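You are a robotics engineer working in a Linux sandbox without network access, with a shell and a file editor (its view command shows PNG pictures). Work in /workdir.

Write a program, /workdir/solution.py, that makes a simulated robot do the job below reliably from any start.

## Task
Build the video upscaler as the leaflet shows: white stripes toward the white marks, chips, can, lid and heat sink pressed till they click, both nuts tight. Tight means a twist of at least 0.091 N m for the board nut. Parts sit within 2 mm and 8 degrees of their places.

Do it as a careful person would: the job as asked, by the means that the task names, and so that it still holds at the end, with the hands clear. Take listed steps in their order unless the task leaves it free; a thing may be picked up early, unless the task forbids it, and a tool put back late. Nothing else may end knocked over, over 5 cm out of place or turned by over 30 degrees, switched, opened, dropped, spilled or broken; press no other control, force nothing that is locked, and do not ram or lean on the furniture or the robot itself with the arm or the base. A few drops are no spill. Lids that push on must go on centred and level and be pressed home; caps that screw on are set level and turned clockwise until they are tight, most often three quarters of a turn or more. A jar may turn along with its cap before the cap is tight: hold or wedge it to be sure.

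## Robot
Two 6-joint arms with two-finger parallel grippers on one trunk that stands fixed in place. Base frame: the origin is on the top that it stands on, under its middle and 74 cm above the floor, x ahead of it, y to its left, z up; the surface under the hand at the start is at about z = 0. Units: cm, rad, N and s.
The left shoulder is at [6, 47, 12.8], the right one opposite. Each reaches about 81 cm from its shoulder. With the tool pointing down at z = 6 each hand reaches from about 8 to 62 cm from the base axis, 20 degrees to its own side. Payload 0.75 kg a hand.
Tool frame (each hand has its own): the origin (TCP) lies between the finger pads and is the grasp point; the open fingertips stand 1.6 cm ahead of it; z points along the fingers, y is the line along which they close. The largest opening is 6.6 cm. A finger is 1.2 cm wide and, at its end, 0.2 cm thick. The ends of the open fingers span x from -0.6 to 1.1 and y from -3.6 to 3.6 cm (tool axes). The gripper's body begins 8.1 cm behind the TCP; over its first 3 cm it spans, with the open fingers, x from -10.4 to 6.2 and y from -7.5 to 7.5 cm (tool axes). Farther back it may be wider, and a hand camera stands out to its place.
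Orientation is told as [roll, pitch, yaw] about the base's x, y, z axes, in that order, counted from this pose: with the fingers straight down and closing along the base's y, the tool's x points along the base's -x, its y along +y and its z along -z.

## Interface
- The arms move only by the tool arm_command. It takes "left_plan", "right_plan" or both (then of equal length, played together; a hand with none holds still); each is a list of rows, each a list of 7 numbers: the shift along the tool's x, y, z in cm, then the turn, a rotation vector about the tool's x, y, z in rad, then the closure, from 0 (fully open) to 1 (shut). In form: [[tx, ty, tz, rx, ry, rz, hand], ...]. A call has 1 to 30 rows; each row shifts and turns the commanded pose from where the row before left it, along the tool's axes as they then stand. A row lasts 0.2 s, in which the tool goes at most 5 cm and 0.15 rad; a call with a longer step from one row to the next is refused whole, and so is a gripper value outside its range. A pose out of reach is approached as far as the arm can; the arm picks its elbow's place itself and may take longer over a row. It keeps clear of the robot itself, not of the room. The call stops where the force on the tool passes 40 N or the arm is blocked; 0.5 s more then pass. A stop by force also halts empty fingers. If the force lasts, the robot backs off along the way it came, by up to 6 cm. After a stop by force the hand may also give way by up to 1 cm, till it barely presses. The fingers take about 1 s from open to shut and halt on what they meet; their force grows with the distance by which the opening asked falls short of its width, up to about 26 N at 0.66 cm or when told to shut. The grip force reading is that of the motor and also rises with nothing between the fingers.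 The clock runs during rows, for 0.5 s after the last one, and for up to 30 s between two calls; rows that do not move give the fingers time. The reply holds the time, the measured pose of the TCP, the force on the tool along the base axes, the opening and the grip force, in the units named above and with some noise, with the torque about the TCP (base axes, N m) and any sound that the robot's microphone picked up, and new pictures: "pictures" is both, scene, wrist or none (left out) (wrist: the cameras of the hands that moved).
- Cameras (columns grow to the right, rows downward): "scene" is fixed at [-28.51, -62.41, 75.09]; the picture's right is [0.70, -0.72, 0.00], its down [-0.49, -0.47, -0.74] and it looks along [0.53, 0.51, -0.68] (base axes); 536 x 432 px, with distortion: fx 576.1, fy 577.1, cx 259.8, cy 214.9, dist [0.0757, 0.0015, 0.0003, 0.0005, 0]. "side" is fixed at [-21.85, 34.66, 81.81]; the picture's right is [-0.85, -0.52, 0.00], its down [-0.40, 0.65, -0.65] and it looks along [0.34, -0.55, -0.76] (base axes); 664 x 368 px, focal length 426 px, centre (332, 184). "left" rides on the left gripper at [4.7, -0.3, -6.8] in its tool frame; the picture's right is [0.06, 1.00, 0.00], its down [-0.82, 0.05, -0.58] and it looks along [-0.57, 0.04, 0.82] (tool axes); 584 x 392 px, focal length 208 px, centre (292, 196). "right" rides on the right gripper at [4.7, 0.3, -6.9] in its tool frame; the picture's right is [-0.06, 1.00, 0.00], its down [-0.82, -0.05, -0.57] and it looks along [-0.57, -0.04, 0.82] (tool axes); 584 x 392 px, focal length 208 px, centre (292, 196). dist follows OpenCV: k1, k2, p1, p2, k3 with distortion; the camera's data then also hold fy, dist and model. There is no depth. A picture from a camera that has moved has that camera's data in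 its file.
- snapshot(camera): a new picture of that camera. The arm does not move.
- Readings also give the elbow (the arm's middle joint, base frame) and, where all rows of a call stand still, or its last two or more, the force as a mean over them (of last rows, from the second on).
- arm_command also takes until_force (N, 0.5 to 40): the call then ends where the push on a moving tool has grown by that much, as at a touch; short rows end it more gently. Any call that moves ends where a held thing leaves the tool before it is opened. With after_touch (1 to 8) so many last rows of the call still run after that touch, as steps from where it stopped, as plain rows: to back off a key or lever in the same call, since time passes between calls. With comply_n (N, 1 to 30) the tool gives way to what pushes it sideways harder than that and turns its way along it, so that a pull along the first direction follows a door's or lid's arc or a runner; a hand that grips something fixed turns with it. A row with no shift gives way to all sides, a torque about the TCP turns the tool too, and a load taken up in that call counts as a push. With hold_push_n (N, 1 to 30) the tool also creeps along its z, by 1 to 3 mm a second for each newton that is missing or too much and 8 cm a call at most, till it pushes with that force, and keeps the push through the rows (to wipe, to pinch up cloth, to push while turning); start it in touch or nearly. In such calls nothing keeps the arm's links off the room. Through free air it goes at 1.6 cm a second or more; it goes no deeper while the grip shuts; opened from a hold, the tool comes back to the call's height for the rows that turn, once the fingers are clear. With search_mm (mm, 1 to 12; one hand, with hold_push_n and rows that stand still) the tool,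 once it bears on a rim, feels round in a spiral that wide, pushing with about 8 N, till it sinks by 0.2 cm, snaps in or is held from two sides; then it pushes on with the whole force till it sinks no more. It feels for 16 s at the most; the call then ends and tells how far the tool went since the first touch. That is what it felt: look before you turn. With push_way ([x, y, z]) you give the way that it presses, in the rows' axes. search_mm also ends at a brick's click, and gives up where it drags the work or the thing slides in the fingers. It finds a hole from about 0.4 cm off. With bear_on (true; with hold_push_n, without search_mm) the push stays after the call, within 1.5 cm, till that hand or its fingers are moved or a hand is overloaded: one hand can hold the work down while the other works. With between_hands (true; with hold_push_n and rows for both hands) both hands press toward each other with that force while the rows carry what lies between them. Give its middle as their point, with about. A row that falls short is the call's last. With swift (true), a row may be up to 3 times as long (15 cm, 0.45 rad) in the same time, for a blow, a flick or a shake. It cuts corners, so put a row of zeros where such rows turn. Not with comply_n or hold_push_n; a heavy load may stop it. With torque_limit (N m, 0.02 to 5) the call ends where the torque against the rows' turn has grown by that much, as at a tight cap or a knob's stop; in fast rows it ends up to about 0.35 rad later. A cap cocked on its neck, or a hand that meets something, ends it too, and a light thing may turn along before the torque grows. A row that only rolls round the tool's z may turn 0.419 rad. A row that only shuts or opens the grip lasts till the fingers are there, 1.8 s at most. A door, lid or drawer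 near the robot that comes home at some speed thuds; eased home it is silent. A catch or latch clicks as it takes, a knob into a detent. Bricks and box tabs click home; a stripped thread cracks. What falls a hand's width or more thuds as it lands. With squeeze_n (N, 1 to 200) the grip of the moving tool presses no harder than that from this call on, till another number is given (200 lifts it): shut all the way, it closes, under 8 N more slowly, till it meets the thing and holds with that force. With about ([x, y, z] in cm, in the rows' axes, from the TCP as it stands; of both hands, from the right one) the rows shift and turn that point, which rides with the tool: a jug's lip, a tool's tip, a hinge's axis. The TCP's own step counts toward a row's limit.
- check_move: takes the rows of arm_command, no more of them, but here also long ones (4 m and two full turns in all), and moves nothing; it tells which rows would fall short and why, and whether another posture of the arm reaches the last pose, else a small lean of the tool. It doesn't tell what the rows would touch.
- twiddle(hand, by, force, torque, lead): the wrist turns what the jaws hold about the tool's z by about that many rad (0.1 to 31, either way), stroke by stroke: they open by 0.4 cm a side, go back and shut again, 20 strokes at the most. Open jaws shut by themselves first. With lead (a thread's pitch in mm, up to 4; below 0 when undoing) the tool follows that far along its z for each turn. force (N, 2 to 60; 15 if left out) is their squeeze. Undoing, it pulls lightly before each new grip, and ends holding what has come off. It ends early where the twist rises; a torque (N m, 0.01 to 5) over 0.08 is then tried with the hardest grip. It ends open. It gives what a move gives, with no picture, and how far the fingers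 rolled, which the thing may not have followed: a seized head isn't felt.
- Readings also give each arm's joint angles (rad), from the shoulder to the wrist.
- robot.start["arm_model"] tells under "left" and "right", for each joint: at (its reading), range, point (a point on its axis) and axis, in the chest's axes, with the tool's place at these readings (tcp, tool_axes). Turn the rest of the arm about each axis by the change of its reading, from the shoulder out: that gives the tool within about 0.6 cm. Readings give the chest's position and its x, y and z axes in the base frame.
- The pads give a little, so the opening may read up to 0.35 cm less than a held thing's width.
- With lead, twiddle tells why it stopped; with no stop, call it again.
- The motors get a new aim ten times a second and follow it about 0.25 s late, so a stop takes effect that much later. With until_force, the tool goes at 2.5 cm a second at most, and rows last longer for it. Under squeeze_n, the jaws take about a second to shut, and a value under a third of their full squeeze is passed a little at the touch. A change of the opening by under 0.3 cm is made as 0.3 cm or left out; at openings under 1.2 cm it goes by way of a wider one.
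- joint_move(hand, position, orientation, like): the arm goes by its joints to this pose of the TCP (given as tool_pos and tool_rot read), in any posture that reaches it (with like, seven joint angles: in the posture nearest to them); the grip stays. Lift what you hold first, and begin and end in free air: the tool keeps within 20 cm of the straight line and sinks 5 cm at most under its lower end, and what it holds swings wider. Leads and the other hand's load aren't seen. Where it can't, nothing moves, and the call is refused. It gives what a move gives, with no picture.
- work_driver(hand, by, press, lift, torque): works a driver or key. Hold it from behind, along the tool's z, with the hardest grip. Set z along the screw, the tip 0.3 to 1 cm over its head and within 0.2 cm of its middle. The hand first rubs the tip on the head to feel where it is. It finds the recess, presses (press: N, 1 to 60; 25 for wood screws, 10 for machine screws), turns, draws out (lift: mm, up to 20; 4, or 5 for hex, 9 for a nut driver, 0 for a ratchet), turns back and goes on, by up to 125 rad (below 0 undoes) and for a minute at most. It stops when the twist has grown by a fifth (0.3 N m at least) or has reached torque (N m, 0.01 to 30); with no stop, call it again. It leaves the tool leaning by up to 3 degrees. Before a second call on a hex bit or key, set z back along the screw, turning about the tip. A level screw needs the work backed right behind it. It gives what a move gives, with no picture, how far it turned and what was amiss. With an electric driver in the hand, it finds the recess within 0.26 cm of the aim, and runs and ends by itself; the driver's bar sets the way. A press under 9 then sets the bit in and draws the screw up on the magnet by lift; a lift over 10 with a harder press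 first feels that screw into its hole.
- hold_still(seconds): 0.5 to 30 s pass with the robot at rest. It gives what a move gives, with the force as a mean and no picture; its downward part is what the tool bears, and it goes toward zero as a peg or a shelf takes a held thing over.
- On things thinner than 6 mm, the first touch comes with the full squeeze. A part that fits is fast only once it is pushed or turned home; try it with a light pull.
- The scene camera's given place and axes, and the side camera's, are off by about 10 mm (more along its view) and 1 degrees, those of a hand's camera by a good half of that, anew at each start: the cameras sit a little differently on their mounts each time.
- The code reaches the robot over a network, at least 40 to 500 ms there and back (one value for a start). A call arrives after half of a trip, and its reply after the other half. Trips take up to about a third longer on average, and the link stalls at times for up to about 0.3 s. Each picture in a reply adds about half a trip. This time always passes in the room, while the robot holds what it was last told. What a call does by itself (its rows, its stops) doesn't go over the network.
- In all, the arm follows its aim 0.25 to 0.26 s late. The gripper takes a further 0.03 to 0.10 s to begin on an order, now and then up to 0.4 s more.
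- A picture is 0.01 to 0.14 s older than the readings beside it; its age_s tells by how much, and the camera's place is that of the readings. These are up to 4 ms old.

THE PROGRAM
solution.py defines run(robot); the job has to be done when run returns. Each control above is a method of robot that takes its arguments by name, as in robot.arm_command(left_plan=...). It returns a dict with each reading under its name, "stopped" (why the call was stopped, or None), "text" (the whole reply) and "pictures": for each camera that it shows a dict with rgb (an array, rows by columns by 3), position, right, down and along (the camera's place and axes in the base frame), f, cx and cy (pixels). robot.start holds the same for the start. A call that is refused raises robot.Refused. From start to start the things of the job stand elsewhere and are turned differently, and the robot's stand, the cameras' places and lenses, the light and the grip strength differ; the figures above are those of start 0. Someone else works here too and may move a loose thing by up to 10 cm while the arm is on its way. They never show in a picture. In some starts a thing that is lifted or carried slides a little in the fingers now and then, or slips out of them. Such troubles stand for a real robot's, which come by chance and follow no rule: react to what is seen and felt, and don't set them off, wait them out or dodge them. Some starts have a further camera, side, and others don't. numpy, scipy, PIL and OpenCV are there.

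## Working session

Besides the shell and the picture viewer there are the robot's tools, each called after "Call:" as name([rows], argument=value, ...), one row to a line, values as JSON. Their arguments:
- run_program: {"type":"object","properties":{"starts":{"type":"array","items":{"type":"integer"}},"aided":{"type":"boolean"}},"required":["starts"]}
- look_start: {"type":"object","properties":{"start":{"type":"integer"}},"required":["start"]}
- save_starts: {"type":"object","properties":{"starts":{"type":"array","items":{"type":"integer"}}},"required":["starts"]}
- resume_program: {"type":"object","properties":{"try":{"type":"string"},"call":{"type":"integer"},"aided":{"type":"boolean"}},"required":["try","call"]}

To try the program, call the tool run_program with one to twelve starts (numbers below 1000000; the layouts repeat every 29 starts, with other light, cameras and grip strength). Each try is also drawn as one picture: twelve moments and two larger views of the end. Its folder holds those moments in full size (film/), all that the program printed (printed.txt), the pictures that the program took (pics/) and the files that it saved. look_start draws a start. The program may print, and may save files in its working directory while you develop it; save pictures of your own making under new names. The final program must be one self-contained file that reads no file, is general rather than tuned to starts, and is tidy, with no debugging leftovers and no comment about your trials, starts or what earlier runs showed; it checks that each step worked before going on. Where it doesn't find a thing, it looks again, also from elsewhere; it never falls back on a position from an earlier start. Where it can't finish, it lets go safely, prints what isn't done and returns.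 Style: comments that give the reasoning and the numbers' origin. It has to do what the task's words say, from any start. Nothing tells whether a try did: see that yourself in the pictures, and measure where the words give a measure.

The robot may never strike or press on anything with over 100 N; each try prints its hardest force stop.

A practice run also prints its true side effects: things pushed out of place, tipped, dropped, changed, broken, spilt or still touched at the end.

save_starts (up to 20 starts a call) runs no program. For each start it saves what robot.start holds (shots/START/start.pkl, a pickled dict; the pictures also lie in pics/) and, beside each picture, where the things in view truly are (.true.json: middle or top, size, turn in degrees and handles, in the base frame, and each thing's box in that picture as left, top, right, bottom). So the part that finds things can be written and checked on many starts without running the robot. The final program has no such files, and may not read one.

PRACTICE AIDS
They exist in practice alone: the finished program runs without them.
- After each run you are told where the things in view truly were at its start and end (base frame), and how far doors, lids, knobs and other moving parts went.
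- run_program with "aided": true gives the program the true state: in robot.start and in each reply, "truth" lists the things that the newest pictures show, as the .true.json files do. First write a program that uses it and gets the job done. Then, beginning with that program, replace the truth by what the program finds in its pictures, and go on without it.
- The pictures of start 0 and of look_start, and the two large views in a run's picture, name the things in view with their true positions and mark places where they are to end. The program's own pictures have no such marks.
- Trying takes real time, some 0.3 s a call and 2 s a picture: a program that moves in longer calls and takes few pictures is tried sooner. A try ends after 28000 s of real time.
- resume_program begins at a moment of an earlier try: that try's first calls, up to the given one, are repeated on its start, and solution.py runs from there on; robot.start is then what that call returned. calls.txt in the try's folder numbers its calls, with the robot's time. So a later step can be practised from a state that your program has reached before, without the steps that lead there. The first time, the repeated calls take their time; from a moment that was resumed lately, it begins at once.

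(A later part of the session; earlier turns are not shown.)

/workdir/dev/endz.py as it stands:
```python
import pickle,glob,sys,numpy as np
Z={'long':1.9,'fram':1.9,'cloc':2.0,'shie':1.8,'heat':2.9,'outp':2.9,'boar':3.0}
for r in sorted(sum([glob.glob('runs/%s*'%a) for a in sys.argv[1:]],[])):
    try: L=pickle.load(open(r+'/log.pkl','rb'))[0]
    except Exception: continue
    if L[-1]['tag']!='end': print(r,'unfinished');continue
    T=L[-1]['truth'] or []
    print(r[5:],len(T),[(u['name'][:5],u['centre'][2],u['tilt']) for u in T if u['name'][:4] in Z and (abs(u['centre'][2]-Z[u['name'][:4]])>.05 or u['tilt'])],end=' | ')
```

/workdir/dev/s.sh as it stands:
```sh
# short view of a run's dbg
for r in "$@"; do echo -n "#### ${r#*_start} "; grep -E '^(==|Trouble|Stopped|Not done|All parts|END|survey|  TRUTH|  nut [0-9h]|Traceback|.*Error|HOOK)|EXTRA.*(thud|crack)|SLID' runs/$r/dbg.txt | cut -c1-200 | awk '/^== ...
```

Call:
run_program(starts=[206,207,215,216,217,218,219,220,221,222,223,224], aided=true)

```text
start 206: the program ran to its end; ended at 1686 s after 1134 calls; force stops 0; side effects: none; picture: runs/041_start206/film.png
truly, at the start (base frame, cm): upscaler board middle [18.8, 2.0, 1.7], turned -87.0 degrees; output board middle [12.8, -31.6, 1.1], turned -89.0 degrees; long scaler chip middle [21.6, -20.2, 1.2], turned -89.0 degrees; frame store chip middle [17.0, -19.3, 1.2], turned -89.0 degrees; frame store chip middle [12.4, -19.4, 1.2], turned -89.0 degrees; clock can middle [8.0, -19.2, 1.3], turned -89.0 degrees; shield lid middle [8.9, -25.2, 0.8], turned -89.0 degrees; heat sink middle [14.5, -25.1, 1.5], turned -89.0 degrees; board nut middle [21.9, -27.2, 1.0], turned -89.0 degrees; board nut middle [22.0, -32.4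, 1.0], turned -89.0 degrees; chip tray middle [15.1, -25.3, 0.7], turned -89.0 degrees; leaflet middle [41.7, -1.9, 13.3], turned -91.0 degrees
truly, at the end (base frame, cm): upscaler board middle [18.6, 0.7, 1.7], turned -87.0 degrees; output board middle [18.9, -6.0, 2.9], turned -87.0 degrees; long scaler chip middle [22.3, 5.9, 1.9], turned -87.0 degrees; frame store chip middle [18.3, 6.9, 1.9], turned -87.0 degrees; frame store chip middle [14.3, 6.7, 1.9], turned -87.0 degrees; clock can middle [14.4, 0.9, 2.0], turned -87.0 degrees; shield lid middle [18.4, 0.9, 1.8], turned -87.0 degrees; heat sink middle [22.9, -0.5, 2.9], turned -87.0 degrees; board nut middle [23.4, -5.9, 3.0], turned -97.0 degrees; board nut middle [14.6, -6.3, 3.0], turned -93.0 degrees; chip tray middle [15.1, -25.3, 0.7], turned -89.0 degrees; leaflet middle [41.7, -1.9, 13.3], turned -91.0 degrees

start 207: the program ran to its end; ended at 1431 s after 1020 calls; force stops 0; side effects: none; picture: runs/041_start207/film.png
truly, at the start (base frame, cm): upscaler board middle [15.8, 0.1, 1.7], turned -96.0 degrees; output board middle [11.4, -31.4, 1.1], turned -87.0 degrees; long scaler chip middle [19.9, -19.8, 1.2], turned -87.0 degrees; frame store chip middle [15.3, -19.0, 1.2], turned -87.0 degrees; frame store chip middle [10.7, -19.2, 1.2], turned -87.0 degrees; clock can middle [6.3, -19.2, 1.3], turned -87.0 degrees; shield lid middle [7.3, -25.2, 0.8], turned -87.0 degrees; heat sink middle [12.9, -24.9, 1.5], turned -87.0 degrees; board nut middle [20.4, -26.8, 1.0], turned -87.0 degrees; board nut middle [20.7, -32.0, 1.0], turned -87.0 degrees; chip tray middle [13.6, -25.1, 0.7], turned -87.0 degrees
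truly, at the end (base frame, cm): upscaler board middle [15.9, 0.2, 1.7], turned -96.0 degrees; output board middle [15.2, -6.5, 2.9], turned -96.0 degrees; long scaler chip middle [20.4, 4.7, 1.9], turned -96.0 degrees; frame store chip middle [16.5, 6.3, 1.9], turned -96.0 degrees; frame store chip middle [12.5, 6.7, 1.9], turned -96.0 degrees; clock can middle [11.7, 1.0, 2.0], turned -96.0 degrees; shield lid middle [15.7, 0.4, 1.8], turned -96.0 degrees; heat sink middle [19.9, -1.7, 2.9], turned -96.0 degrees; board nut middle [19.5, -7.1, 3.0], turned -102.0 degrees; board nut middle [10.8, -6.2, 3.0], turned -101.0 degrees; chip tray middle [13.5, -25.1, 0.7], turned -87.0 degrees; leaflet middle [40.9, 0.2, 13.3], turned -93.0 degrees

start 215: the program ran to its end; ended at 1315 s after 986 calls; force stops 0; side effects: none; picture: runs/041_start215/film.png
truly, at the start (base frame, cm): upscaler board middle [16.6, 5.4, 1.7], turned -77.0 degrees; output board middle [9.8, -31.2, 1.1], turned -94.0 degrees; long scaler chip middle [19.6, -20.7, 1.2], turned -94.0 degrees; frame store chip middle [15.0, -19.4, 1.2], turned -94.0 degrees; frame store chip middle [10.5, -19.1, 1.2], turned -94.0 degrees; clock can middle [6.1, -18.5, 1.3], turned -94.0 degrees; shield lid middle [6.4, -24.6, 0.8], turned -94.0 degrees; heat sink middle [12.0, -25.0, 1.5], turned -94.0 degrees; board nut middle [19.2, -27.7, 1.0], turned -94.0 degrees; board nut middle [18.9, -32.9, 1.0], turned -94.0 degrees; chip tray middle [12.6, -25.2, 0.7], turned -94.0 degrees
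truly, at the end (base frame, cm): upscaler board middle [16.6, 5.6, 1.7], turned -77.0 degrees; output board middle [18.1, -1.1, 2.9], turned -78.0 degrees; long scaler chip middle [19.3, 11.3, 1.9], turned -77.0 degrees; frame store chip middle [11.3, 10.7, 1.9], turned -76.0 degrees; frame store chip middle [15.2, 11.6, 1.9], turned -76.0 degrees; clock can middle [12.4, 5.0, 2.0], turned -77.0 degrees; shield lid middle [16.4, 5.7, 1.8], turned -77.0 degrees; heat sink middle [21.0, 5.2, 2.9], turned -77.0 degrees; board nut middle [13.9, -2.1, 3.0], turned -73.0 degrees; board nut middle [22.5, 0.0, 3.0], turned -81.0 degrees; chip tray middle [12.6, -25.2, 0.7], turned -94.0 degrees; leaflet middle [40.5, 1.8, 13.3], turned -88.0 degrees

start 216: the program ran to its end; ended at 1477 s after 1123 calls; force stops 0; side effects: none; picture: runs/041_start216/film.png
truly, at the start (base frame, cm): upscaler board middle [15.5, -0.2, 1.7], turned -85.0 degrees; output board middle [9.9, -30.8, 1.1], turned -102.0 degrees; long scaler chip middle [20.9, -21.7, 1.2], turned -102.0 degrees; frame store chip middle [16.6, -19.8, 1.2], turned -102.0 degrees; frame store chip middle [12.1, -18.8, 1.2], turned -102.0 degrees; clock can middle [7.9, -17.7, 1.3], turned -102.0 degrees; shield lid middle [7.4, -23.8, 0.8], turned -102.0 degrees; heat sink middle [12.9, -24.9, 1.5], turned -102.0 degrees; board nut middle [19.7, -28.6, 1.0], turned -102.0 degrees; board nut middle [18.7, -33.7, 1.0], turned -102.0 degrees; chip tray middle [13.5, -25.2, 0.7], turned -102.0 degrees; leaflet middle [40.8, -4.6, 13.3], turned -85.0 degrees
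truly, at the end (base frame, cm): upscaler board middle [15.6, -0.1, 1.7], turned -86.0 degrees; output board middle [16.1, -6.8, 2.9], turned -86.0 degrees; long scaler chip middle [19.2, 5.2, 1.9], turned -86.0 degrees; frame store chip middle [15.1, 6.1, 1.9], turned -86.0 degrees; frame store chip middle [11.1, 5.8, 1.9], turned -86.0 degrees; clock can middle [11.3, 0.0, 2.0], turned -86.0 degrees; shield lid middle [15.3, 0.1, 1.8], turned -86.0 degrees; heat sink middle [19.8, -1.2, 2.9], turned -86.0 degrees; board nut middle [20.4, -6.5, 3.0], turned -84.0 degrees; board nut middle [11.7, -7.2, 3.0], turned -100.0 degrees; chip tray middle [13.5, -25.2, 0.7], turned -102.0 degrees; leaflet middle [40.8, -4.6, 13.3], turned -85.0 degrees

start 217: the program ran to its end; ended at 1572 s after 1148 calls; force stops 0; side effects: none; picture: runs/041_start217/film.png
truly, at the start (base frame, cm): upscaler board middle [18.9, 3.2, 1.7], turned -101.0 degrees; output board middle [10.0, -31.7, 1.1], turned -98.0 degrees; long scaler chip middle [20.6, -21.9, 1.2], turned -98.0 degrees; frame store chip middle [16.1, -20.2, 1.2], turned -98.0 degrees; frame store chip middle [11.6, -19.6, 1.2], turned -98.0 degrees; clock can middle [7.3, -18.8, 1.3], turned -98.0 degrees; shield lid middle [7.2, -24.8, 0.8], turned -98.0 degrees; heat sink middle [12.7, -25.6, 1.5], turned -98.0 degrees; board nut middle [19.8, -28.8, 1.0], turned -98.0 degrees; board nut middle [19.0, -34.0, 1.0], turned -98.0 degrees; chip tray middle [13.3, -25.9, 0.7], turned -98.0 degrees; leaflet middle [39.5, -2.6, 13.3], turned -89.0 degrees
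truly, at the end (base frame, cm): upscaler board middle [19.4, 3.4, 1.7], turned -102.0 degrees; output board middle [18.0, -3.3, 2.9], turned -101.0 degrees; long scaler chip middle [24.4, 7.4, 1.9], turned -103.0 degrees; frame store chip middle [20.7, 9.4, 1.9], turned -102.0 degrees; frame store chip middle [16.8, 10.3, 1.9], turned -102.0 degrees; clock can middle [15.4, 4.6, 2.0], turned -102.0 degrees; shield lid middle [19.3, 3.6, 1.8], turned -102.0 degrees; heat sink middle [23.2, 1.1, 2.9], turned -102.0 degrees; board nut middle [22.3, -4.2, 3.0], turned -124.0 degrees; board nut middle [13.7, -2.4, 3.0], turned -122.0 degrees; chip tray middle [13.3, -25.9, 0.7], turned -98.0 degrees; leaflet middle [39.5, -2.6, 13.3], turned -89.0 degrees

start 218: the program ran to its end; ended at 1483 s after 1098 calls; force stops 0; side effects: none; picture: runs/041_start218/film.png
truly, at the start (base frame, cm): upscaler board middle [13.9, 4.3, 1.7], turned -94.0 degrees; output board middle [7.2, -27.6, 1.1], turned -94.0 degrees; long scaler chip middle [17.0, -17.1, 1.2], turned -94.0 degrees; frame store chip middle [12.5, -15.7, 1.2], turned -94.0 degrees; frame store chip middle [7.9, -15.4, 1.2], turned -94.0 degrees; clock can middle [3.5, -14.9, 1.3], turned -94.0 degrees; shield lid middle [3.9, -20.9, 0.8], turned -94.0 degrees; heat sink middle [9.5, -21.3, 1.5], turned -94.0 degrees; board nut middle [16.7, -24.1, 1.0], turned -94.0 degrees; board nut middle [16.3, -29.2, 1.0], turned -94.0 degrees; chip tray middle [10.0, -21.6, 0.7], turned -94.0 degrees; leaflet middle [35.8, 4.5, 13.3], turned -93.0 degrees
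truly, at the end (base frame, cm): upscaler board middle [14.6, 4.4, 1.7], turned -93.0 degrees; output board middle [14.2, -2.3, 2.9], turned -94.0 degrees; long scaler chip middle [18.9, 9.1, 1.9], turned -93.0 degrees; frame store chip middle [15.0, 10.6, 1.9], turned -93.0 degrees; frame store chip middle [11.0, 10.8, 1.9], turned -93.0 degrees; clock can middle [10.4, 5.0, 2.0], turned -93.0 degrees; shield lid middle [14.4, 4.6, 1.8], turned -94.0 degrees; heat sink middle [18.7, 2.7, 2.9], turned -93.0 degrees; board nut middle [18.6, -2.7, 3.0], turned -101.0 degrees; board nut middle [9.8, -2.1, 3.0], turned -97.0 degrees; chip tray middle [10.0, -21.5, 0.7], turned -94.0 degrees; leaflet middle [35.8, 4.5, 13.3], turned -93.0 degrees

start 219: the program ran to its end; ended at 1242 s after 1032 calls; force stops 0; side effects: none; picture: runs/041_start219/film.png
truly, at the start (base frame, cm): upscaler board middle [16.3, 0.2, 1.7], turned -79.0 degrees; output board middle [8.5, -31.8, 1.1], turned -89.0 degrees; long scaler chip middle [17.4, -20.5, 1.2], turned -89.0 degrees; frame store chip middle [12.8, -19.5, 1.2], turned -89.0 degrees; frame store chip middle [8.2, -19.6, 1.2], turned -89.0 degrees; clock can middle [3.8, -19.4, 1.3], turned -89.0 degrees; shield lid middle [4.6, -25.4, 0.8], turned -89.0 degrees; heat sink middle [10.2, -25.3, 1.5], turned -89.0 degrees; board nut middle [17.7, -27.5, 1.0], turned -89.0 degrees; board nut middle [17.7, -32.7, 1.0], turned -89.0 degrees; chip tray middle [10.8, -25.5, 0.7], turned -89.0 degrees
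truly, at the end (base frame, cm): upscaler board middle [16.1, 0.4, 1.7], turned -78.0 degrees; output board middle [17.4, -6.2, 2.9], turned -78.0 degrees; long scaler chip middle [19.1, 6.1, 1.9], turned -78.0 degrees; frame store chip middle [14.9, 6.5, 1.9], turned -78.0 degrees; frame store chip middle [11.0, 5.7, 1.9], turned -78.0 degrees; clock can middle [11.9, 0.0, 2.0], turned -78.0 degrees; shield lid middle [15.9, 0.6, 1.8], turned -78.0 degrees; heat sink middle [20.5, -0.1, 2.9], turned -79.0 degrees; board nut middle [21.8, -5.3, 3.0], turned -87.0 degrees; board nut middle [13.2, -7.1, 3.0], turned -80.0 degrees; chip tray middle [10.8, -25.5, 0.7], turned -89.0 degrees; leaflet middle [41.4, -1.2, 13.3], turned -95.0 degrees

start 220: the program ran to its end; ended at 1346 s after 1011 calls; force stops 0; side effects: none; picture: runs/041_start220/film.png
truly, at the start (base frame, cm): upscaler board middle [18.1, 4.2, 1.7], turned -83.0 degrees; output board middle [11.1, -31.1, 1.1], turned -103.0 degrees; long scaler chip middle [22.4, -22.2, 1.2], turned -103.0 degrees; frame store chip middle [18.1, -20.2, 1.2], turned -103.0 degrees; frame store chip middle [13.7, -19.2, 1.2], turned -103.0 degrees; clock can middle [9.4, -18.0, 1.3], turned -103.0 degrees; shield lid middle [8.9, -24.0, 0.8], turned -103.0 degrees; heat sink middle [14.3, -25.3, 1.5], turned -103.0 degrees; board nut middle [21.0, -29.1, 1.0], turned -103.0 degrees; board nut middle [19.9, -34.2, 1.0], turned -103.0 degrees; chip tray middle [14.9, -25.6, 0.7], turned -103.0 degrees; leaflet middle [40.8, -2.6, 13.3], turned -93.0 degrees
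truly, at the end (base frame, cm): upscaler board middle [18.3, 4.4, 1.7], turned -81.0 degrees; output board middle [19.3, -2.3, 2.9], turned -82.0 degrees; long scaler chip middle [21.4, 10.0, 1.9], turned -81.0 degrees; frame store chip middle [13.4, 9.9, 1.9], turned -81.0 degrees; frame store chip middle [17.3, 10.6, 1.9], turned -81.0 degrees; clock can middle [14.1, 4.2, 2.0], turned -82.0 degrees; shield lid middle [18.1, 4.6, 1.8], turned -81.0 degrees; heat sink middle [22.7, 3.7, 2.9], turned -81.0 degrees; board nut middle [23.7, -1.6, 3.0], turned -87.0 degrees; board nut middle [15.0, -3.0, 3.0], turned -78.0 degrees; chip tray middle [14.9, -25.6, 0.7], turned -103.0 degrees; leaflet middle [40.8, -2.6, 13.3], turned -93.0 degrees

start 221: the program ran to its end; ended at 1639 s after 1245 calls; force stops 0; side effects: none; picture: runs/041_start221/film.png
truly, at the start (base frame, cm): upscaler board middle [16.1, 4.7, 1.7], turned -102.0 degrees; output board middle [11.0, -30.3, 1.1], turned -89.0 degrees; long scaler chip middle [19.7, -18.9, 1.2], turned -89.0 degrees; frame store chip middle [15.1, -18.0, 1.2], turned -89.0 degrees; frame store chip middle [10.5, -18.1, 1.2], turned -89.0 degrees; clock can middle [6.1, -18.0, 1.3], turned -89.0 degrees; shield lid middle [7.1, -24.0, 0.8], turned -89.0 degrees; heat sink middle [12.7, -23.9, 1.5], turned -89.0 degrees; board nut middle [20.1, -25.9, 1.0], turned -89.0 degrees; board nut middle [20.3, -31.1, 1.0], turned -89.0 degrees; leaflet middle [42.6, -4.0, 13.3], turned -90.0 degrees; chip tray middle [13.3, -24.0, 0.7], turned -89.0 degrees
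truly, at the end (base frame, cm): upscaler board middle [16.2, 4.7, 1.7], turned -101.0 degrees; output board middle [14.9, -1.9, 2.9], turned -101.0 degrees; long scaler chip middle [21.1, 8.9, 1.9], turned -101.0 degrees; frame store chip middle [13.4, 11.6, 1.9], turned -101.0 degrees; frame store chip middle [17.4, 10.8, 1.9], turned -101.0 degrees; clock can middle [12.2, 5.9, 2.0], turned -101.0 degrees; shield lid middle [16.0, 5.0, 1.8], turned -101.0 degrees; heat sink middle [20.1, 2.6, 2.9], turned -101.0 degrees; board nut middle [19.3, -2.8, 3.0], turned -103.0 degrees; board nut middle [10.6, -1.1, 3.0], turned -106.0 degrees; chip tray middle [13.2, -24.0, 0.7], turned -88.0 degrees; leaflet middle [42.6, -4.0, 13.3], turned -90.0 degrees

start 222: the program ran to its end; ended at 1295 s after 1012 calls; force stops 0; side effects: none; picture: runs/041_start222/film.png
truly, at the start (base frame, cm): upscaler board middle [18.9, 4.7, 1.7], turned -99.0 degrees; output board middle [11.5, -31.5, 1.1], turned -94.0 degrees; long scaler chip middle [21.3, -20.9, 1.2], turned -94.0 degrees; frame store chip middle [16.8, -19.6, 1.2], turned -94.0 degrees; frame store chip middle [12.2, -19.3, 1.2], turned -94.0 degrees; clock can middle [7.8, -18.8, 1.3], turned -94.0 degrees; shield lid middle [8.2, -24.8, 0.8], turned -94.0 degrees; heat sink middle [13.8, -25.2, 1.5], turned -94.0 degrees; board nut middle [21.0, -27.9, 1.0], turned -94.0 degrees; board nut middle [20.6, -33.1, 1.0], turned -94.0 degrees; chip tray middle [14.4, -25.4, 0.7], turned -94.0 degrees; leaflet middle [40.2, -4.2, 13.3], turned -85.0 degrees
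truly, at the end (base frame, cm): upscaler board middle [19.3, 5.0, 1.7], turned -98.0 degrees; output board middle [18.4, -1.6, 2.9], turned -98.0 degrees; long scaler chip middle [23.9, 9.4, 1.9], turned -98.0 degrees; frame store chip middle [20.1, 11.2, 1.9], turned -98.0 degrees; frame store chip middle [16.2, 11.7, 1.9], turned -98.0 degrees; clock can middle [15.2, 6.0, 2.0], turned -98.0 degrees; shield lid middle [19.1, 5.2, 1.8], turned -98.0 degrees; heat sink middle [23.2, 3.0, 2.9], turned -98.0 degrees; board nut middle [22.7, -2.3, 3.0], turned -137.0 degrees; board nut middle [14.0, -1.1, 3.0], turned -115.0 degrees; chip tray middle [14.4, -25.4, 0.7], turned -94.0 degrees; leaflet middle [40.2, -4.2, 13.3], turned -85.0 degrees

start 223: the program ran to its end; ended at 1385 s after 969 calls; force stops 0; side effects: none; picture: runs/041_start223/film.png
truly, at the start (base frame, cm): upscaler board middle [17.1, -1.5, 1.7], turned -87.0 degrees; output board middle [8.9, -31.4, 1.1], turned -90.0 degrees; long scaler chip middle [17.9, -20.1, 1.2], turned -90.0 degrees; frame store chip middle [13.3, -19.2, 1.2], turned -90.0 degrees; frame store chip middle [8.7, -19.2, 1.2], turned -90.0 degrees; clock can middle [4.3, -19.0, 1.3], turned -90.0 degrees; shield lid middle [5.1, -25.0, 0.8], turned -90.0 degrees; heat sink middle [10.7, -25.0, 1.5], turned -90.0 degrees; board nut middle [18.1, -27.1, 1.0], turned -90.0 degrees; board nut middle [18.1, -32.3, 1.0], turned -90.0 degrees; chip tray middle [11.3, -25.2, 0.7], turned -90.0 degrees
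truly, at the end (base frame, cm): upscaler board middle [17.2, -1.2, 1.7], turned -87.0 degrees; output board middle [17.5, -7.9, 2.9], turned -88.0 degrees; long scaler chip middle [21.0, 4.0, 1.9], turned -87.0 degrees; frame store chip middle [17.0, 5.0, 1.9], turned -88.0 degrees; frame store chip middle [13.0, 4.9, 1.9], turned -87.0 degrees; clock can middle [13.0, -0.9, 2.0], turned -87.0 degrees; shield lid middle [17.0, -1.0, 1.8], turned -87.0 degrees; heat sink middle [21.5, -2.4, 2.9], turned -88.0 degrees; board nut middle [21.9, -7.8, 3.0], turned -92.0 degrees; board nut middle [13.1, -8.1, 3.0], turned -91.0 degrees; chip tray middle [11.3, -25.2, 0.7], turned -90.0 degrees; leaflet middle [41.1, 2.1, 13.3], turned -94.0 degrees

start 224: the program ran to its end; ended at 1249 s after 1008 calls; force stops 0; side effects: none; picture: runs/041_start224/film.png
truly, at the start (base frame, cm): upscaler board middle [16.8, -0.1, 1.7], turned -95.0 degrees; output board middle [10.4, -30.8, 1.1], turned -97.0 degrees; long scaler chip middle [20.7, -20.7, 1.2], turned -97.0 degrees; frame store chip middle [16.2, -19.2, 1.2], turned -97.0 degrees; frame store chip middle [11.7, -18.6, 1.2], turned -97.0 degrees; clock can middle [7.3, -17.9, 1.3], turned -97.0 degrees; shield lid middle [7.4, -23.9, 0.8], turned -97.0 degrees; heat sink middle [12.9, -24.6, 1.5], turned -97.0 degrees; board nut middle [20.0, -27.7, 1.0], turned -97.0 degrees; board nut middle [19.4, -32.9, 1.0], turned -97.0 degrees; chip tray middle [13.5, -24.9, 0.7], turned -97.0 degrees
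truly, at the end (base frame, cm): upscaler board middle [16.7, -0.1, 1.7], turned -95.0 degrees; output board middle [16.0, -6.8, 2.9], turned -95.0 degrees; long scaler chip middle [21.1, 4.6, 1.9], turned -95.0 degrees; frame store chip middle [17.2, 6.1, 1.9], turned -95.0 degrees; frame store chip middle [13.2, 6.5, 1.9], turned -95.0 degrees; clock can middle [12.5, 0.7, 2.0], turned -95.0 degrees; shield lid middle [16.5, 0.2, 1.8], turned -95.0 degrees; heat sink middle [20.7, -1.8, 2.9], turned -94.0 degrees; board nut middle [20.5, -7.2, 3.0], turned -100.0 degrees; board nut middle [11.7, -6.5, 3.0], turned -97.0 degrees; chip tray middle [13.6, -24.8, 0.7], turned -97.0 degrees; leaflet middle [40.6, 0.9, 13.3], turned -86.0 degrees
```

```bash
cd /workdir; sh dev/s.sh $(ls runs | grep ^041); python3 dev/endz.py 041 | tr '|' '\n' | grep -v '\[\]'; python3 dev/ins.py 039 041 | cut -c1-150
```

```text
#### 206 (7 0.17 0.69) lo fr fr cl sh he ou bo [n16 h-0.04 t0.108] [n1 h0.01 t0.114] bo [n16 h0.02 t0.12] OK END 1686.2
#### 207 (7 0.13 0.68) lo fr fr cl <slid -0.147> sh he ou bo <slid -0.235> [n16 h-0.02 t0.137] bo [n16 h0.02 t0.14] OK END 1431.3
#### 215 (7 0.15 0.74) lo fr <slid -0.228> fr cl sh he ou bo [n16 h-0.01 t0.125] bo [n16 h-0.0 t0.126] OK END 1314.6
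#### 216 (7 0.2 0.74) lo fr fr Trouble: the frame store chip does not enter its seat
  TRUTH 415.5 [('upscal', [15.4, -0.2, 1.7], -85.0, 0), ('frame ', [14.9, 6.0, 1.9], -85.0, 0), ('frame ', [10.9, 5.8, 3.2], -85.0, 1)]
cl sh he ou bo [n16 h-0.04 t0.127] bo [n16 h-0.04 t0.128] OK END 1476.6
#### 217 (7 0.18 0.66) lo fr fr cl sh he ou Trouble: stopped in row 7 (right hand): the held thing left the tool; the commanded pose is now the measured one
  TRUTH 710.3 [('upscal', [18.8, -0.1, 1.7], -100.0, 0), ('output', [10.3, -29.4, 1.1], -99.0, 0)]
bo [n18 h-0.02 t0.096] [n0 h-0.04 t0.132] bo [n16 h-0.02 t0.132] OK END 1571.8
#### 218 (7 0.18 0.7) lo fr fr cl sh he ou bo [n16 h0.03 t0.099] [n0 h-0.0 t0.111] bo [n16 h-0.01 t0.123] OK END 1482.7
#### 219 (7 0.15 0.66) lo fr fr cl sh <slid -0.207> he ou bo [n16 h0.0 t0.15] bo [n16 h-0.01 t0.129] OK END 1241.7
#### 220 (7 0.12 0.72) lo fr fr cl sh he ou bo [n16 h0.03 t0.122] bo [n16 h-0.01 t0.128] OK END 1346.2
#### 221 (7 0.17 0.62) lo Trouble: the long scaler chip is not to be seen
  TRUTH 227.5 [('upscal', [16.7, -0.3, 1.7], -99.0, 0), ('long s', [19.7, -18.9, 1.2], -89.0, 0)]
<slid -0.215> fr fr cl sh Trouble: the shield lid is not to be seen
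  TRUTH 776.0 [('upscal', [16.7, -0.3, 1.7], -99.0, 0), ('shield', [7.0, -24.0, 0.8], -88.0, 0)]
he ou bo [n16 h-0.01 t0.146] bo [n16 h0.01 t0.147] OK END 1638.6
#### 222 (7 0.14 0.7) lo fr fr <slid -0.211> cl sh <slid -0.229> he <slid -0.367> ou bo [n16 h-0.02 t0.145] bo [n16 h-0.0 t0.152] OK END 1294.5
#### 223 (7 0.16 0.68) lo fr fr cl sh he ou bo [n16 h-0.01 t0.124] bo [n16 h0.02 t0.138] OK END 1385.3
#### 224 (7 0.15 0.69) lo fr fr cl sh he ou bo [n16 h-0.02 t0.135] bo [n16 h0.01 t0.127] OK END 1248.8
 
long  039_start146 31 18 8 1.59 0.157 -0.033 [2, 11] [5, 3, 42] 0.07
long  039_start161 29 18 8 1.5 0.142 -0.011 [0, 1] [8, -2, 44] 0.01
long  039_start156 28 21 12 1.51 0.082 0.001 [-2, -1] [-1, 0, 33] 0.01
long  041_start216 25 22 11 1.44 0.06 0.027 [-1, -11] [-1, -12, 40] 0.02
long  041_start219 23 15 8 1.51 0.078 0.006 [2, -3] [1, -3, 29] 0.01
long  041_start222 23 16 4 1.53 0.098 0.011 [-2, -1] [-1, 0, 41] 0.01
long  039_start121 22 9 -3 1.56 0.146 0.004 [3, -6] [3, -9, 29] 0.02
long  039_start160 22 18 7 1.5 0.096 0.012 [0, -1] [2, 8, 45] 0.01
long  041_start206 21 17 7 1.5 0.065 -0.012 [0, 6] [-2, 4, 34] 0.02
long  24 mean [ 17.8  13.    3.  153.8   7.3   0.7] sd [6.7 5.  4.8 5.2 5.7 2. ]
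[ 1.    0.62  0.6  -0.13  0.33 -0.27]
frame 041_start216 43 None None 1.53 0.198 0.03 [2, 3] [3, 2, 47] 0.05
frame 041_start216 41 None None 1.53 0.198 0.036 [-11, -3] [-12, -8, 50] 0.02
frame 041_start216 41 None None 1.53 0.198 0.032 [-1, 9] [-1, 11, 46] 0.04
frame 041_start216 40 None None 1.53 0.198 0.037 [-5, -1] [-5, 2, 62] 0.02
frame 041_start216 40 None None 1.53 0.198 0.028 [-1, 7] [0, 7, 46] 0.02
frame 041_start219 39 None None 1.59 0.229 -0.006 [4, -6] [-2, 0, 59] 0.0
frame 041_start216 38 None None 1.53 0.198 0.043 [0, 0] [-4, -2, 48] None
frame 041_start219 37 None None 1.59 0.229 0.007 [1, -1] [-6, 6, 55] 0.01
frame 041_start219 35 None None 1.59 0.229 0.032 [-2, -3] [-1, -3, 39] 0.01
frame 041_start219 32 15 3 1.59 0.229 0.017 [11, 2] [-2, -8, 40] 0.05
frame 041_start223 32 14 3 1.61 0.226 0.006 [3, 2] [1, 2, 45] 0.03
frame 039_start156 31 21 12 1.56 0.112 -0.008 [2, -2] [1, -2, 39] 0.02
frame 041_start216 31 24 12 1.57 0.13 0.037 [8, -6] [5, -2, 38] 0.03
frame 041_start219 30 16 8 1.58 0.18 0.026 [-1, -2] [-6, -15, 42] 0.01
frame 041_start206 28 17 8 1.51 0.113 0.026 [4, -7] [4, -2, 49] 0.02
frame 039_start161 26 17 5 1.55 0.134 0.022 [3, -2] [1, -7, 42] 0.02
frame 039_start150 24 13 1 1.56 0.114 -0.001 [1, 6] [-4, 10, 34] 0.01
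frame 039_start150 23 11 -1 1.57 0.156 -0.006 [2, 4] [2, 4, 27] 0.03
frame 041_start222 23 16 5 1.48 0.118 0.011 [4, -8] [3, -8, 32] 0.03
frame 039_start121 22 10 -2 1.6 0.152 0.006 [-1, -3] [-3, 1, 57] 0.01
frame 039_start141 21 18 9 1.55 0.073 0.032 [3, 0] [-3, -1, 31] 0.02
frame 041_start220 21 15 2 1.53 0.102 -0.003 [1, 0] [2, 0, 37] 0.01
frame 48 mean [ 18.   13.6   2.6 155.1   8.1   1. ] sd [6.6 4.9 5.  3.2 6.  1.7]
[1.   0.43 0.46 0.16 0.77 0.05]
clock 039_start156 24 20 10 1.7 0.224 -0.019 [2, 3] [5, 2, 36] 0.02
clock 041_start220 17 14 0 1.71 0.252 0.012 [-6, -5] [0, 4, 34] 0.01
clock 041_start222 15 16 5 1.73 0.079 -0.027 [1, -3] [2, -5, 20] 0.03
clock 039_start134 14 12 0 1.72 0.087 0.016 [-2, -4] [-2, 1, 26] 0.05
clock 039_start160 14 18 6 1.68 0.182 -0.04 [-1, -2] [-1, -10, 27] 0.06
clock 041_start219 13 19 6 1.77 0.079 -0.006 [-2, -7] [-2, -7, 33] 0.01
clock 23 mean [  9.8  12.4   2.4 172.8  10.5   0.8] sd [4.9 4.1 4.8 2.5 6.6 1.9]
[ 1.    0.67  0.52 -0.48  0.51 -0.48]
```

```bash
cd /workdir && awk '/^== long/{p=1} /^== frame/{p=0} /^== shield/{p=1} /^== heat/{p=0} p' runs/041_start221/dbg.txt | grep -E "cand|recog|Trouble|==" | cut -c1-170 | head -80
```

```text
== long scaler chip 35.5
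 cand long scaler chip 1.06 [ 19.7 -18.6] -90 | 1.05 [ 19.7 -18.6] -90 | 1.04 [ 19.7 -18.5] -90 | 1.03 [ 19.7 -18.6] -90 | 0.85 [ 10.5 -18.9] -90
 recog 0.53 192 0.68 [ 19.714 -18.602   1.55 ] -88.2
 recog 0.51 82 0.26 [ 10.505 -17.492   1.55 ] 91.3
 cand long scaler chip 1.04 [ 19.7 -18.6] -90 | 1.03 [ 19.7 -18.6] -90 | 1.02 [ 19.8 -18.6] -90 | 1.01 [ 19.8 -18.5] -90 | 1.00 [ 19.6 -18.6] -90
 recog 0.42 57 0.15 [ 19.739 -18.082   1.55 ] -88.0
 recog 0.54 56 0.63 [ 14.102 -28.818   1.55 ] -177.5
 recog 0.52 88 0.27 [ 15.079 -17.321   1.55 ] 91.4
 recog 0.51 81 0.25 [ 10.492 -17.475   1.55 ] 91.3
 cand long scaler chip 1.04 [ 19.8 -18.6] -90 | 1.04 [ 19.7 -18.6] -90 | 1.03 [ 19.7 -18.6] -90 | 1.02 [ 19.7 -18.6] -90 | 1.02 [ 19.8 -18.5] -90
 recog 0.42 58 0.20 [ 19.744 -18.046   1.55 ] -87.9
 recog 0.54 57 0.55 [ 6.927 -4.572  1.55 ] 169.7
 recog 0.49 83 0.34 [  9.027 -10.811   1.55 ] 93.3
 recog 0.56 58 0.63 [ 14.068 -28.828   1.55 ] -177.9
 recog 0.47 91 0.41 [ 14.239 -10.654   1.55 ] 93.0
Trouble: the long scaler chip is not to be seen
 cand long scaler chip 1.05 [ 19.7 -18.6] -90 | 1.03 [ 19.7 -18.6] -90 | 1.02 [ 19.6 -18.6] -90 | 0.97 [ 19.8 -18.6] -90 | 0.85 [ 15.1 -18.7] -90
 recog 0.68 205 0.71 [ 19.73  -18.584   1.55 ] -88.1
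 recog 0.89 154 0.77 [ 19.748 -18.62    1.55 ] -88.1
 recog 0.88 153 0.75 [ 19.745 -18.594   1.483] -88.1
== shield lid 594.1
 cand shield lid 0.96 [  7.  -23.9] -90 | 0.90 [  7.  -23.9] -90 | 0.71 [  5.7 -23. ] -81 | 0.60 [  8.  -22.8] -81 | 0.58 [  5.8 -22.9] -90
 recog 0.61 -132 0.83 [  6.95  -23.884   1.2  ] -87.8
 recog 0.61 -65 0.65 [  6.941 -22.87    1.2  ] -87.9
 recog 0.33 -143 0.68 [  6.928 -22.853   1.2  ] -88.0
 recog 0.27 -136 0.54 [  6.921 -22.872   1.2  ] -87.8
 cand shield lid 0.98 [  7.  -23.8] -90 | 0.93 [  6.9 -23.8] -90 | 0.86 [  7.  -23.8] -90 | 0.77 [  6.9 -23.8] -90 | 0.70 [  6.9 -21.8] -90
 recog 0.59 -155 0.77 [  6.946 -23.869   1.2  ] -87.8
 recog 0.62 -62 0.65 [  6.939 -22.876   1.2  ] -87.8
 recog 0.31 -149 0.65 [  6.93  -22.878   1.2  ] -87.8
 recog 0.15 -115 0.50 [  6.895 -21.845   1.2  ] -87.9
 recog 0.34 -144 0.75 [  6.907 -22.865   1.2  ] -88.0
 recog 0.54 -151 0.81 [  6.954 -23.875   1.2  ] -88.0
 recog 0.63 -64 0.62 [  6.91  -22.871   1.2  ] -87.7
 recog 0.30 -146 0.65 [  6.897 -22.87    1.2  ] -87.8
 cand shield lid 1.00 [  7.  -23.8] -90 | 0.93 [  6.9 -23.9] -90 | 0.92 [  7.  -23.8] -90 | 0.82 [  6.9 -23.9] -90 | 0.78 [  5.8 -22.8] -90
 recog 0.61 -143 0.80 [  6.956 -23.838   1.2  ] -87.9
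 recog 0.60 -67 0.64 [  6.917 -22.883   1.2  ] -87.9
 recog 0.30 -142 0.65 [  6.926 -22.851   1.2  ] -87.8
 recog 0.28 -142 0.57 [  6.945 -22.87    1.2  ] -87.7
 recog 0.17 -116 0.52 [  6.894 -21.886   1.2  ] -87.7
 recog 0.53 -147 0.82 [  6.972 -23.858   1.2  ] -87.9
 recog 0.62 -61 0.62 [  6.929 -22.852   1.2  ] -87.6
 recog 0.30 -141 0.63 [  6.93  -22.868   1.2  ] -87.9
 recog 0.41 -150 0.79 [  6.942 -22.856   1.2  ] -87.8
 recog 0.58 -87 0.84 [  6.972 -23.851   1.2  ] -88.2
 recog 0.57 -154 0.78 [  6.952 -23.865   0.8  ] -87.9
 recog 0.59 -61 0.63 [  6.948 -22.696   0.8  ] -87.6
 recog 0.33 -142 0.70 [  6.928 -22.871   1.2  ] -88.1
Trouble: the shield lid is not to be seen
 cand shield lid 0.97 [  6.9 -23.8] -90 | 0.86 [  6.9 -23.8] -90 | 0.60 [  5.7 -24.9] -90 | 0.57 [  8.  -22.7] -81 | 0.55 [  5.7 -22.8] -90
 recog 0.65 -146 0.89 [  6.992 -23.84    1.2  ] -87.8
 recog 0.63 -78 0.61 [  6.968 -23.859   1.2  ] -87.8
 recog 0.66 -78 0.61 [  6.966 -23.85    1.169] -87.9
```

```bash
cd /workdir && ls && ls src dev && wc -l src/* && cat mk.sh && diff -r src dev/src_039 && echo same
```

```text
dbg.txt
dev
m.png
mk.sh
pics
runs
shots
solution.py
src
src_v24
src_v27
start0
dev:
M31.pkl
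M31b.pkl
M31c.pkl
MT0.pkl
b1.py
ba.py
ba2.py
ba3.py
base.py
c1.py
c2.py
c3.py
c4.py
c5.py
c6.py
c7.py
c8.py
c9.py
cam.py
d2.py
df1.py
df2.py
df3.py
df4.py
drop0.py
drop1.py
e1.py
e10.py
e11.py
e12.py
e13.py
e2.py
e3.py
e4.py
e5.py
e6.py
e7.py
e8.py
e9.py
early.py
ed.py
endz.py
f1.py
final_040.py
g1.py
geo.py
h1.py
h2.py
h3.py
ins.py
kin.py
l1.py
lib.py
mont.py
mv.py
n1.py
n2.py
n3.py
o.png
ortho80.npy
p28.py
p29.py
p30.py
p31.py
p32.py
p33.py
p9.py
pad1.py
pads.npy
pads.py
pads2.py
perch.py
plot.py
q6.py
quiet.py
res_nut.py
s.sh
seq.py
sl1.py
sl2.py
sl3.py
slz.pkl
slz.py
sol_035.py
src_022
src_032
src_033
src_034b
src_035
src_039
t1.py
t2.py
thr.py
touch.py
tray1.py
tray2.py
v1.py
v2.py
v3.py
v4.py
v5.py
v6.py
v7.py
v8.py
v9.py
view.py

src:
a_geo.py
b_see.py
c_arm.py
d_parts.py
e_job.py
  142 src/a_geo.py
  221 src/b_see.py
  277 src/c_arm.py
  257 src/d_parts.py
  668 src/e_job.py
 1565 total
# dev build: keeps the #DBG lines;  "sh mk.sh final" strips them
if [ "$1" = final ]; then cat src/[a-e]_*.py | grep -v '#DBG' > solution.py; else cat src/[a-e]_*.py "$@" > solution.py; fi
same
```

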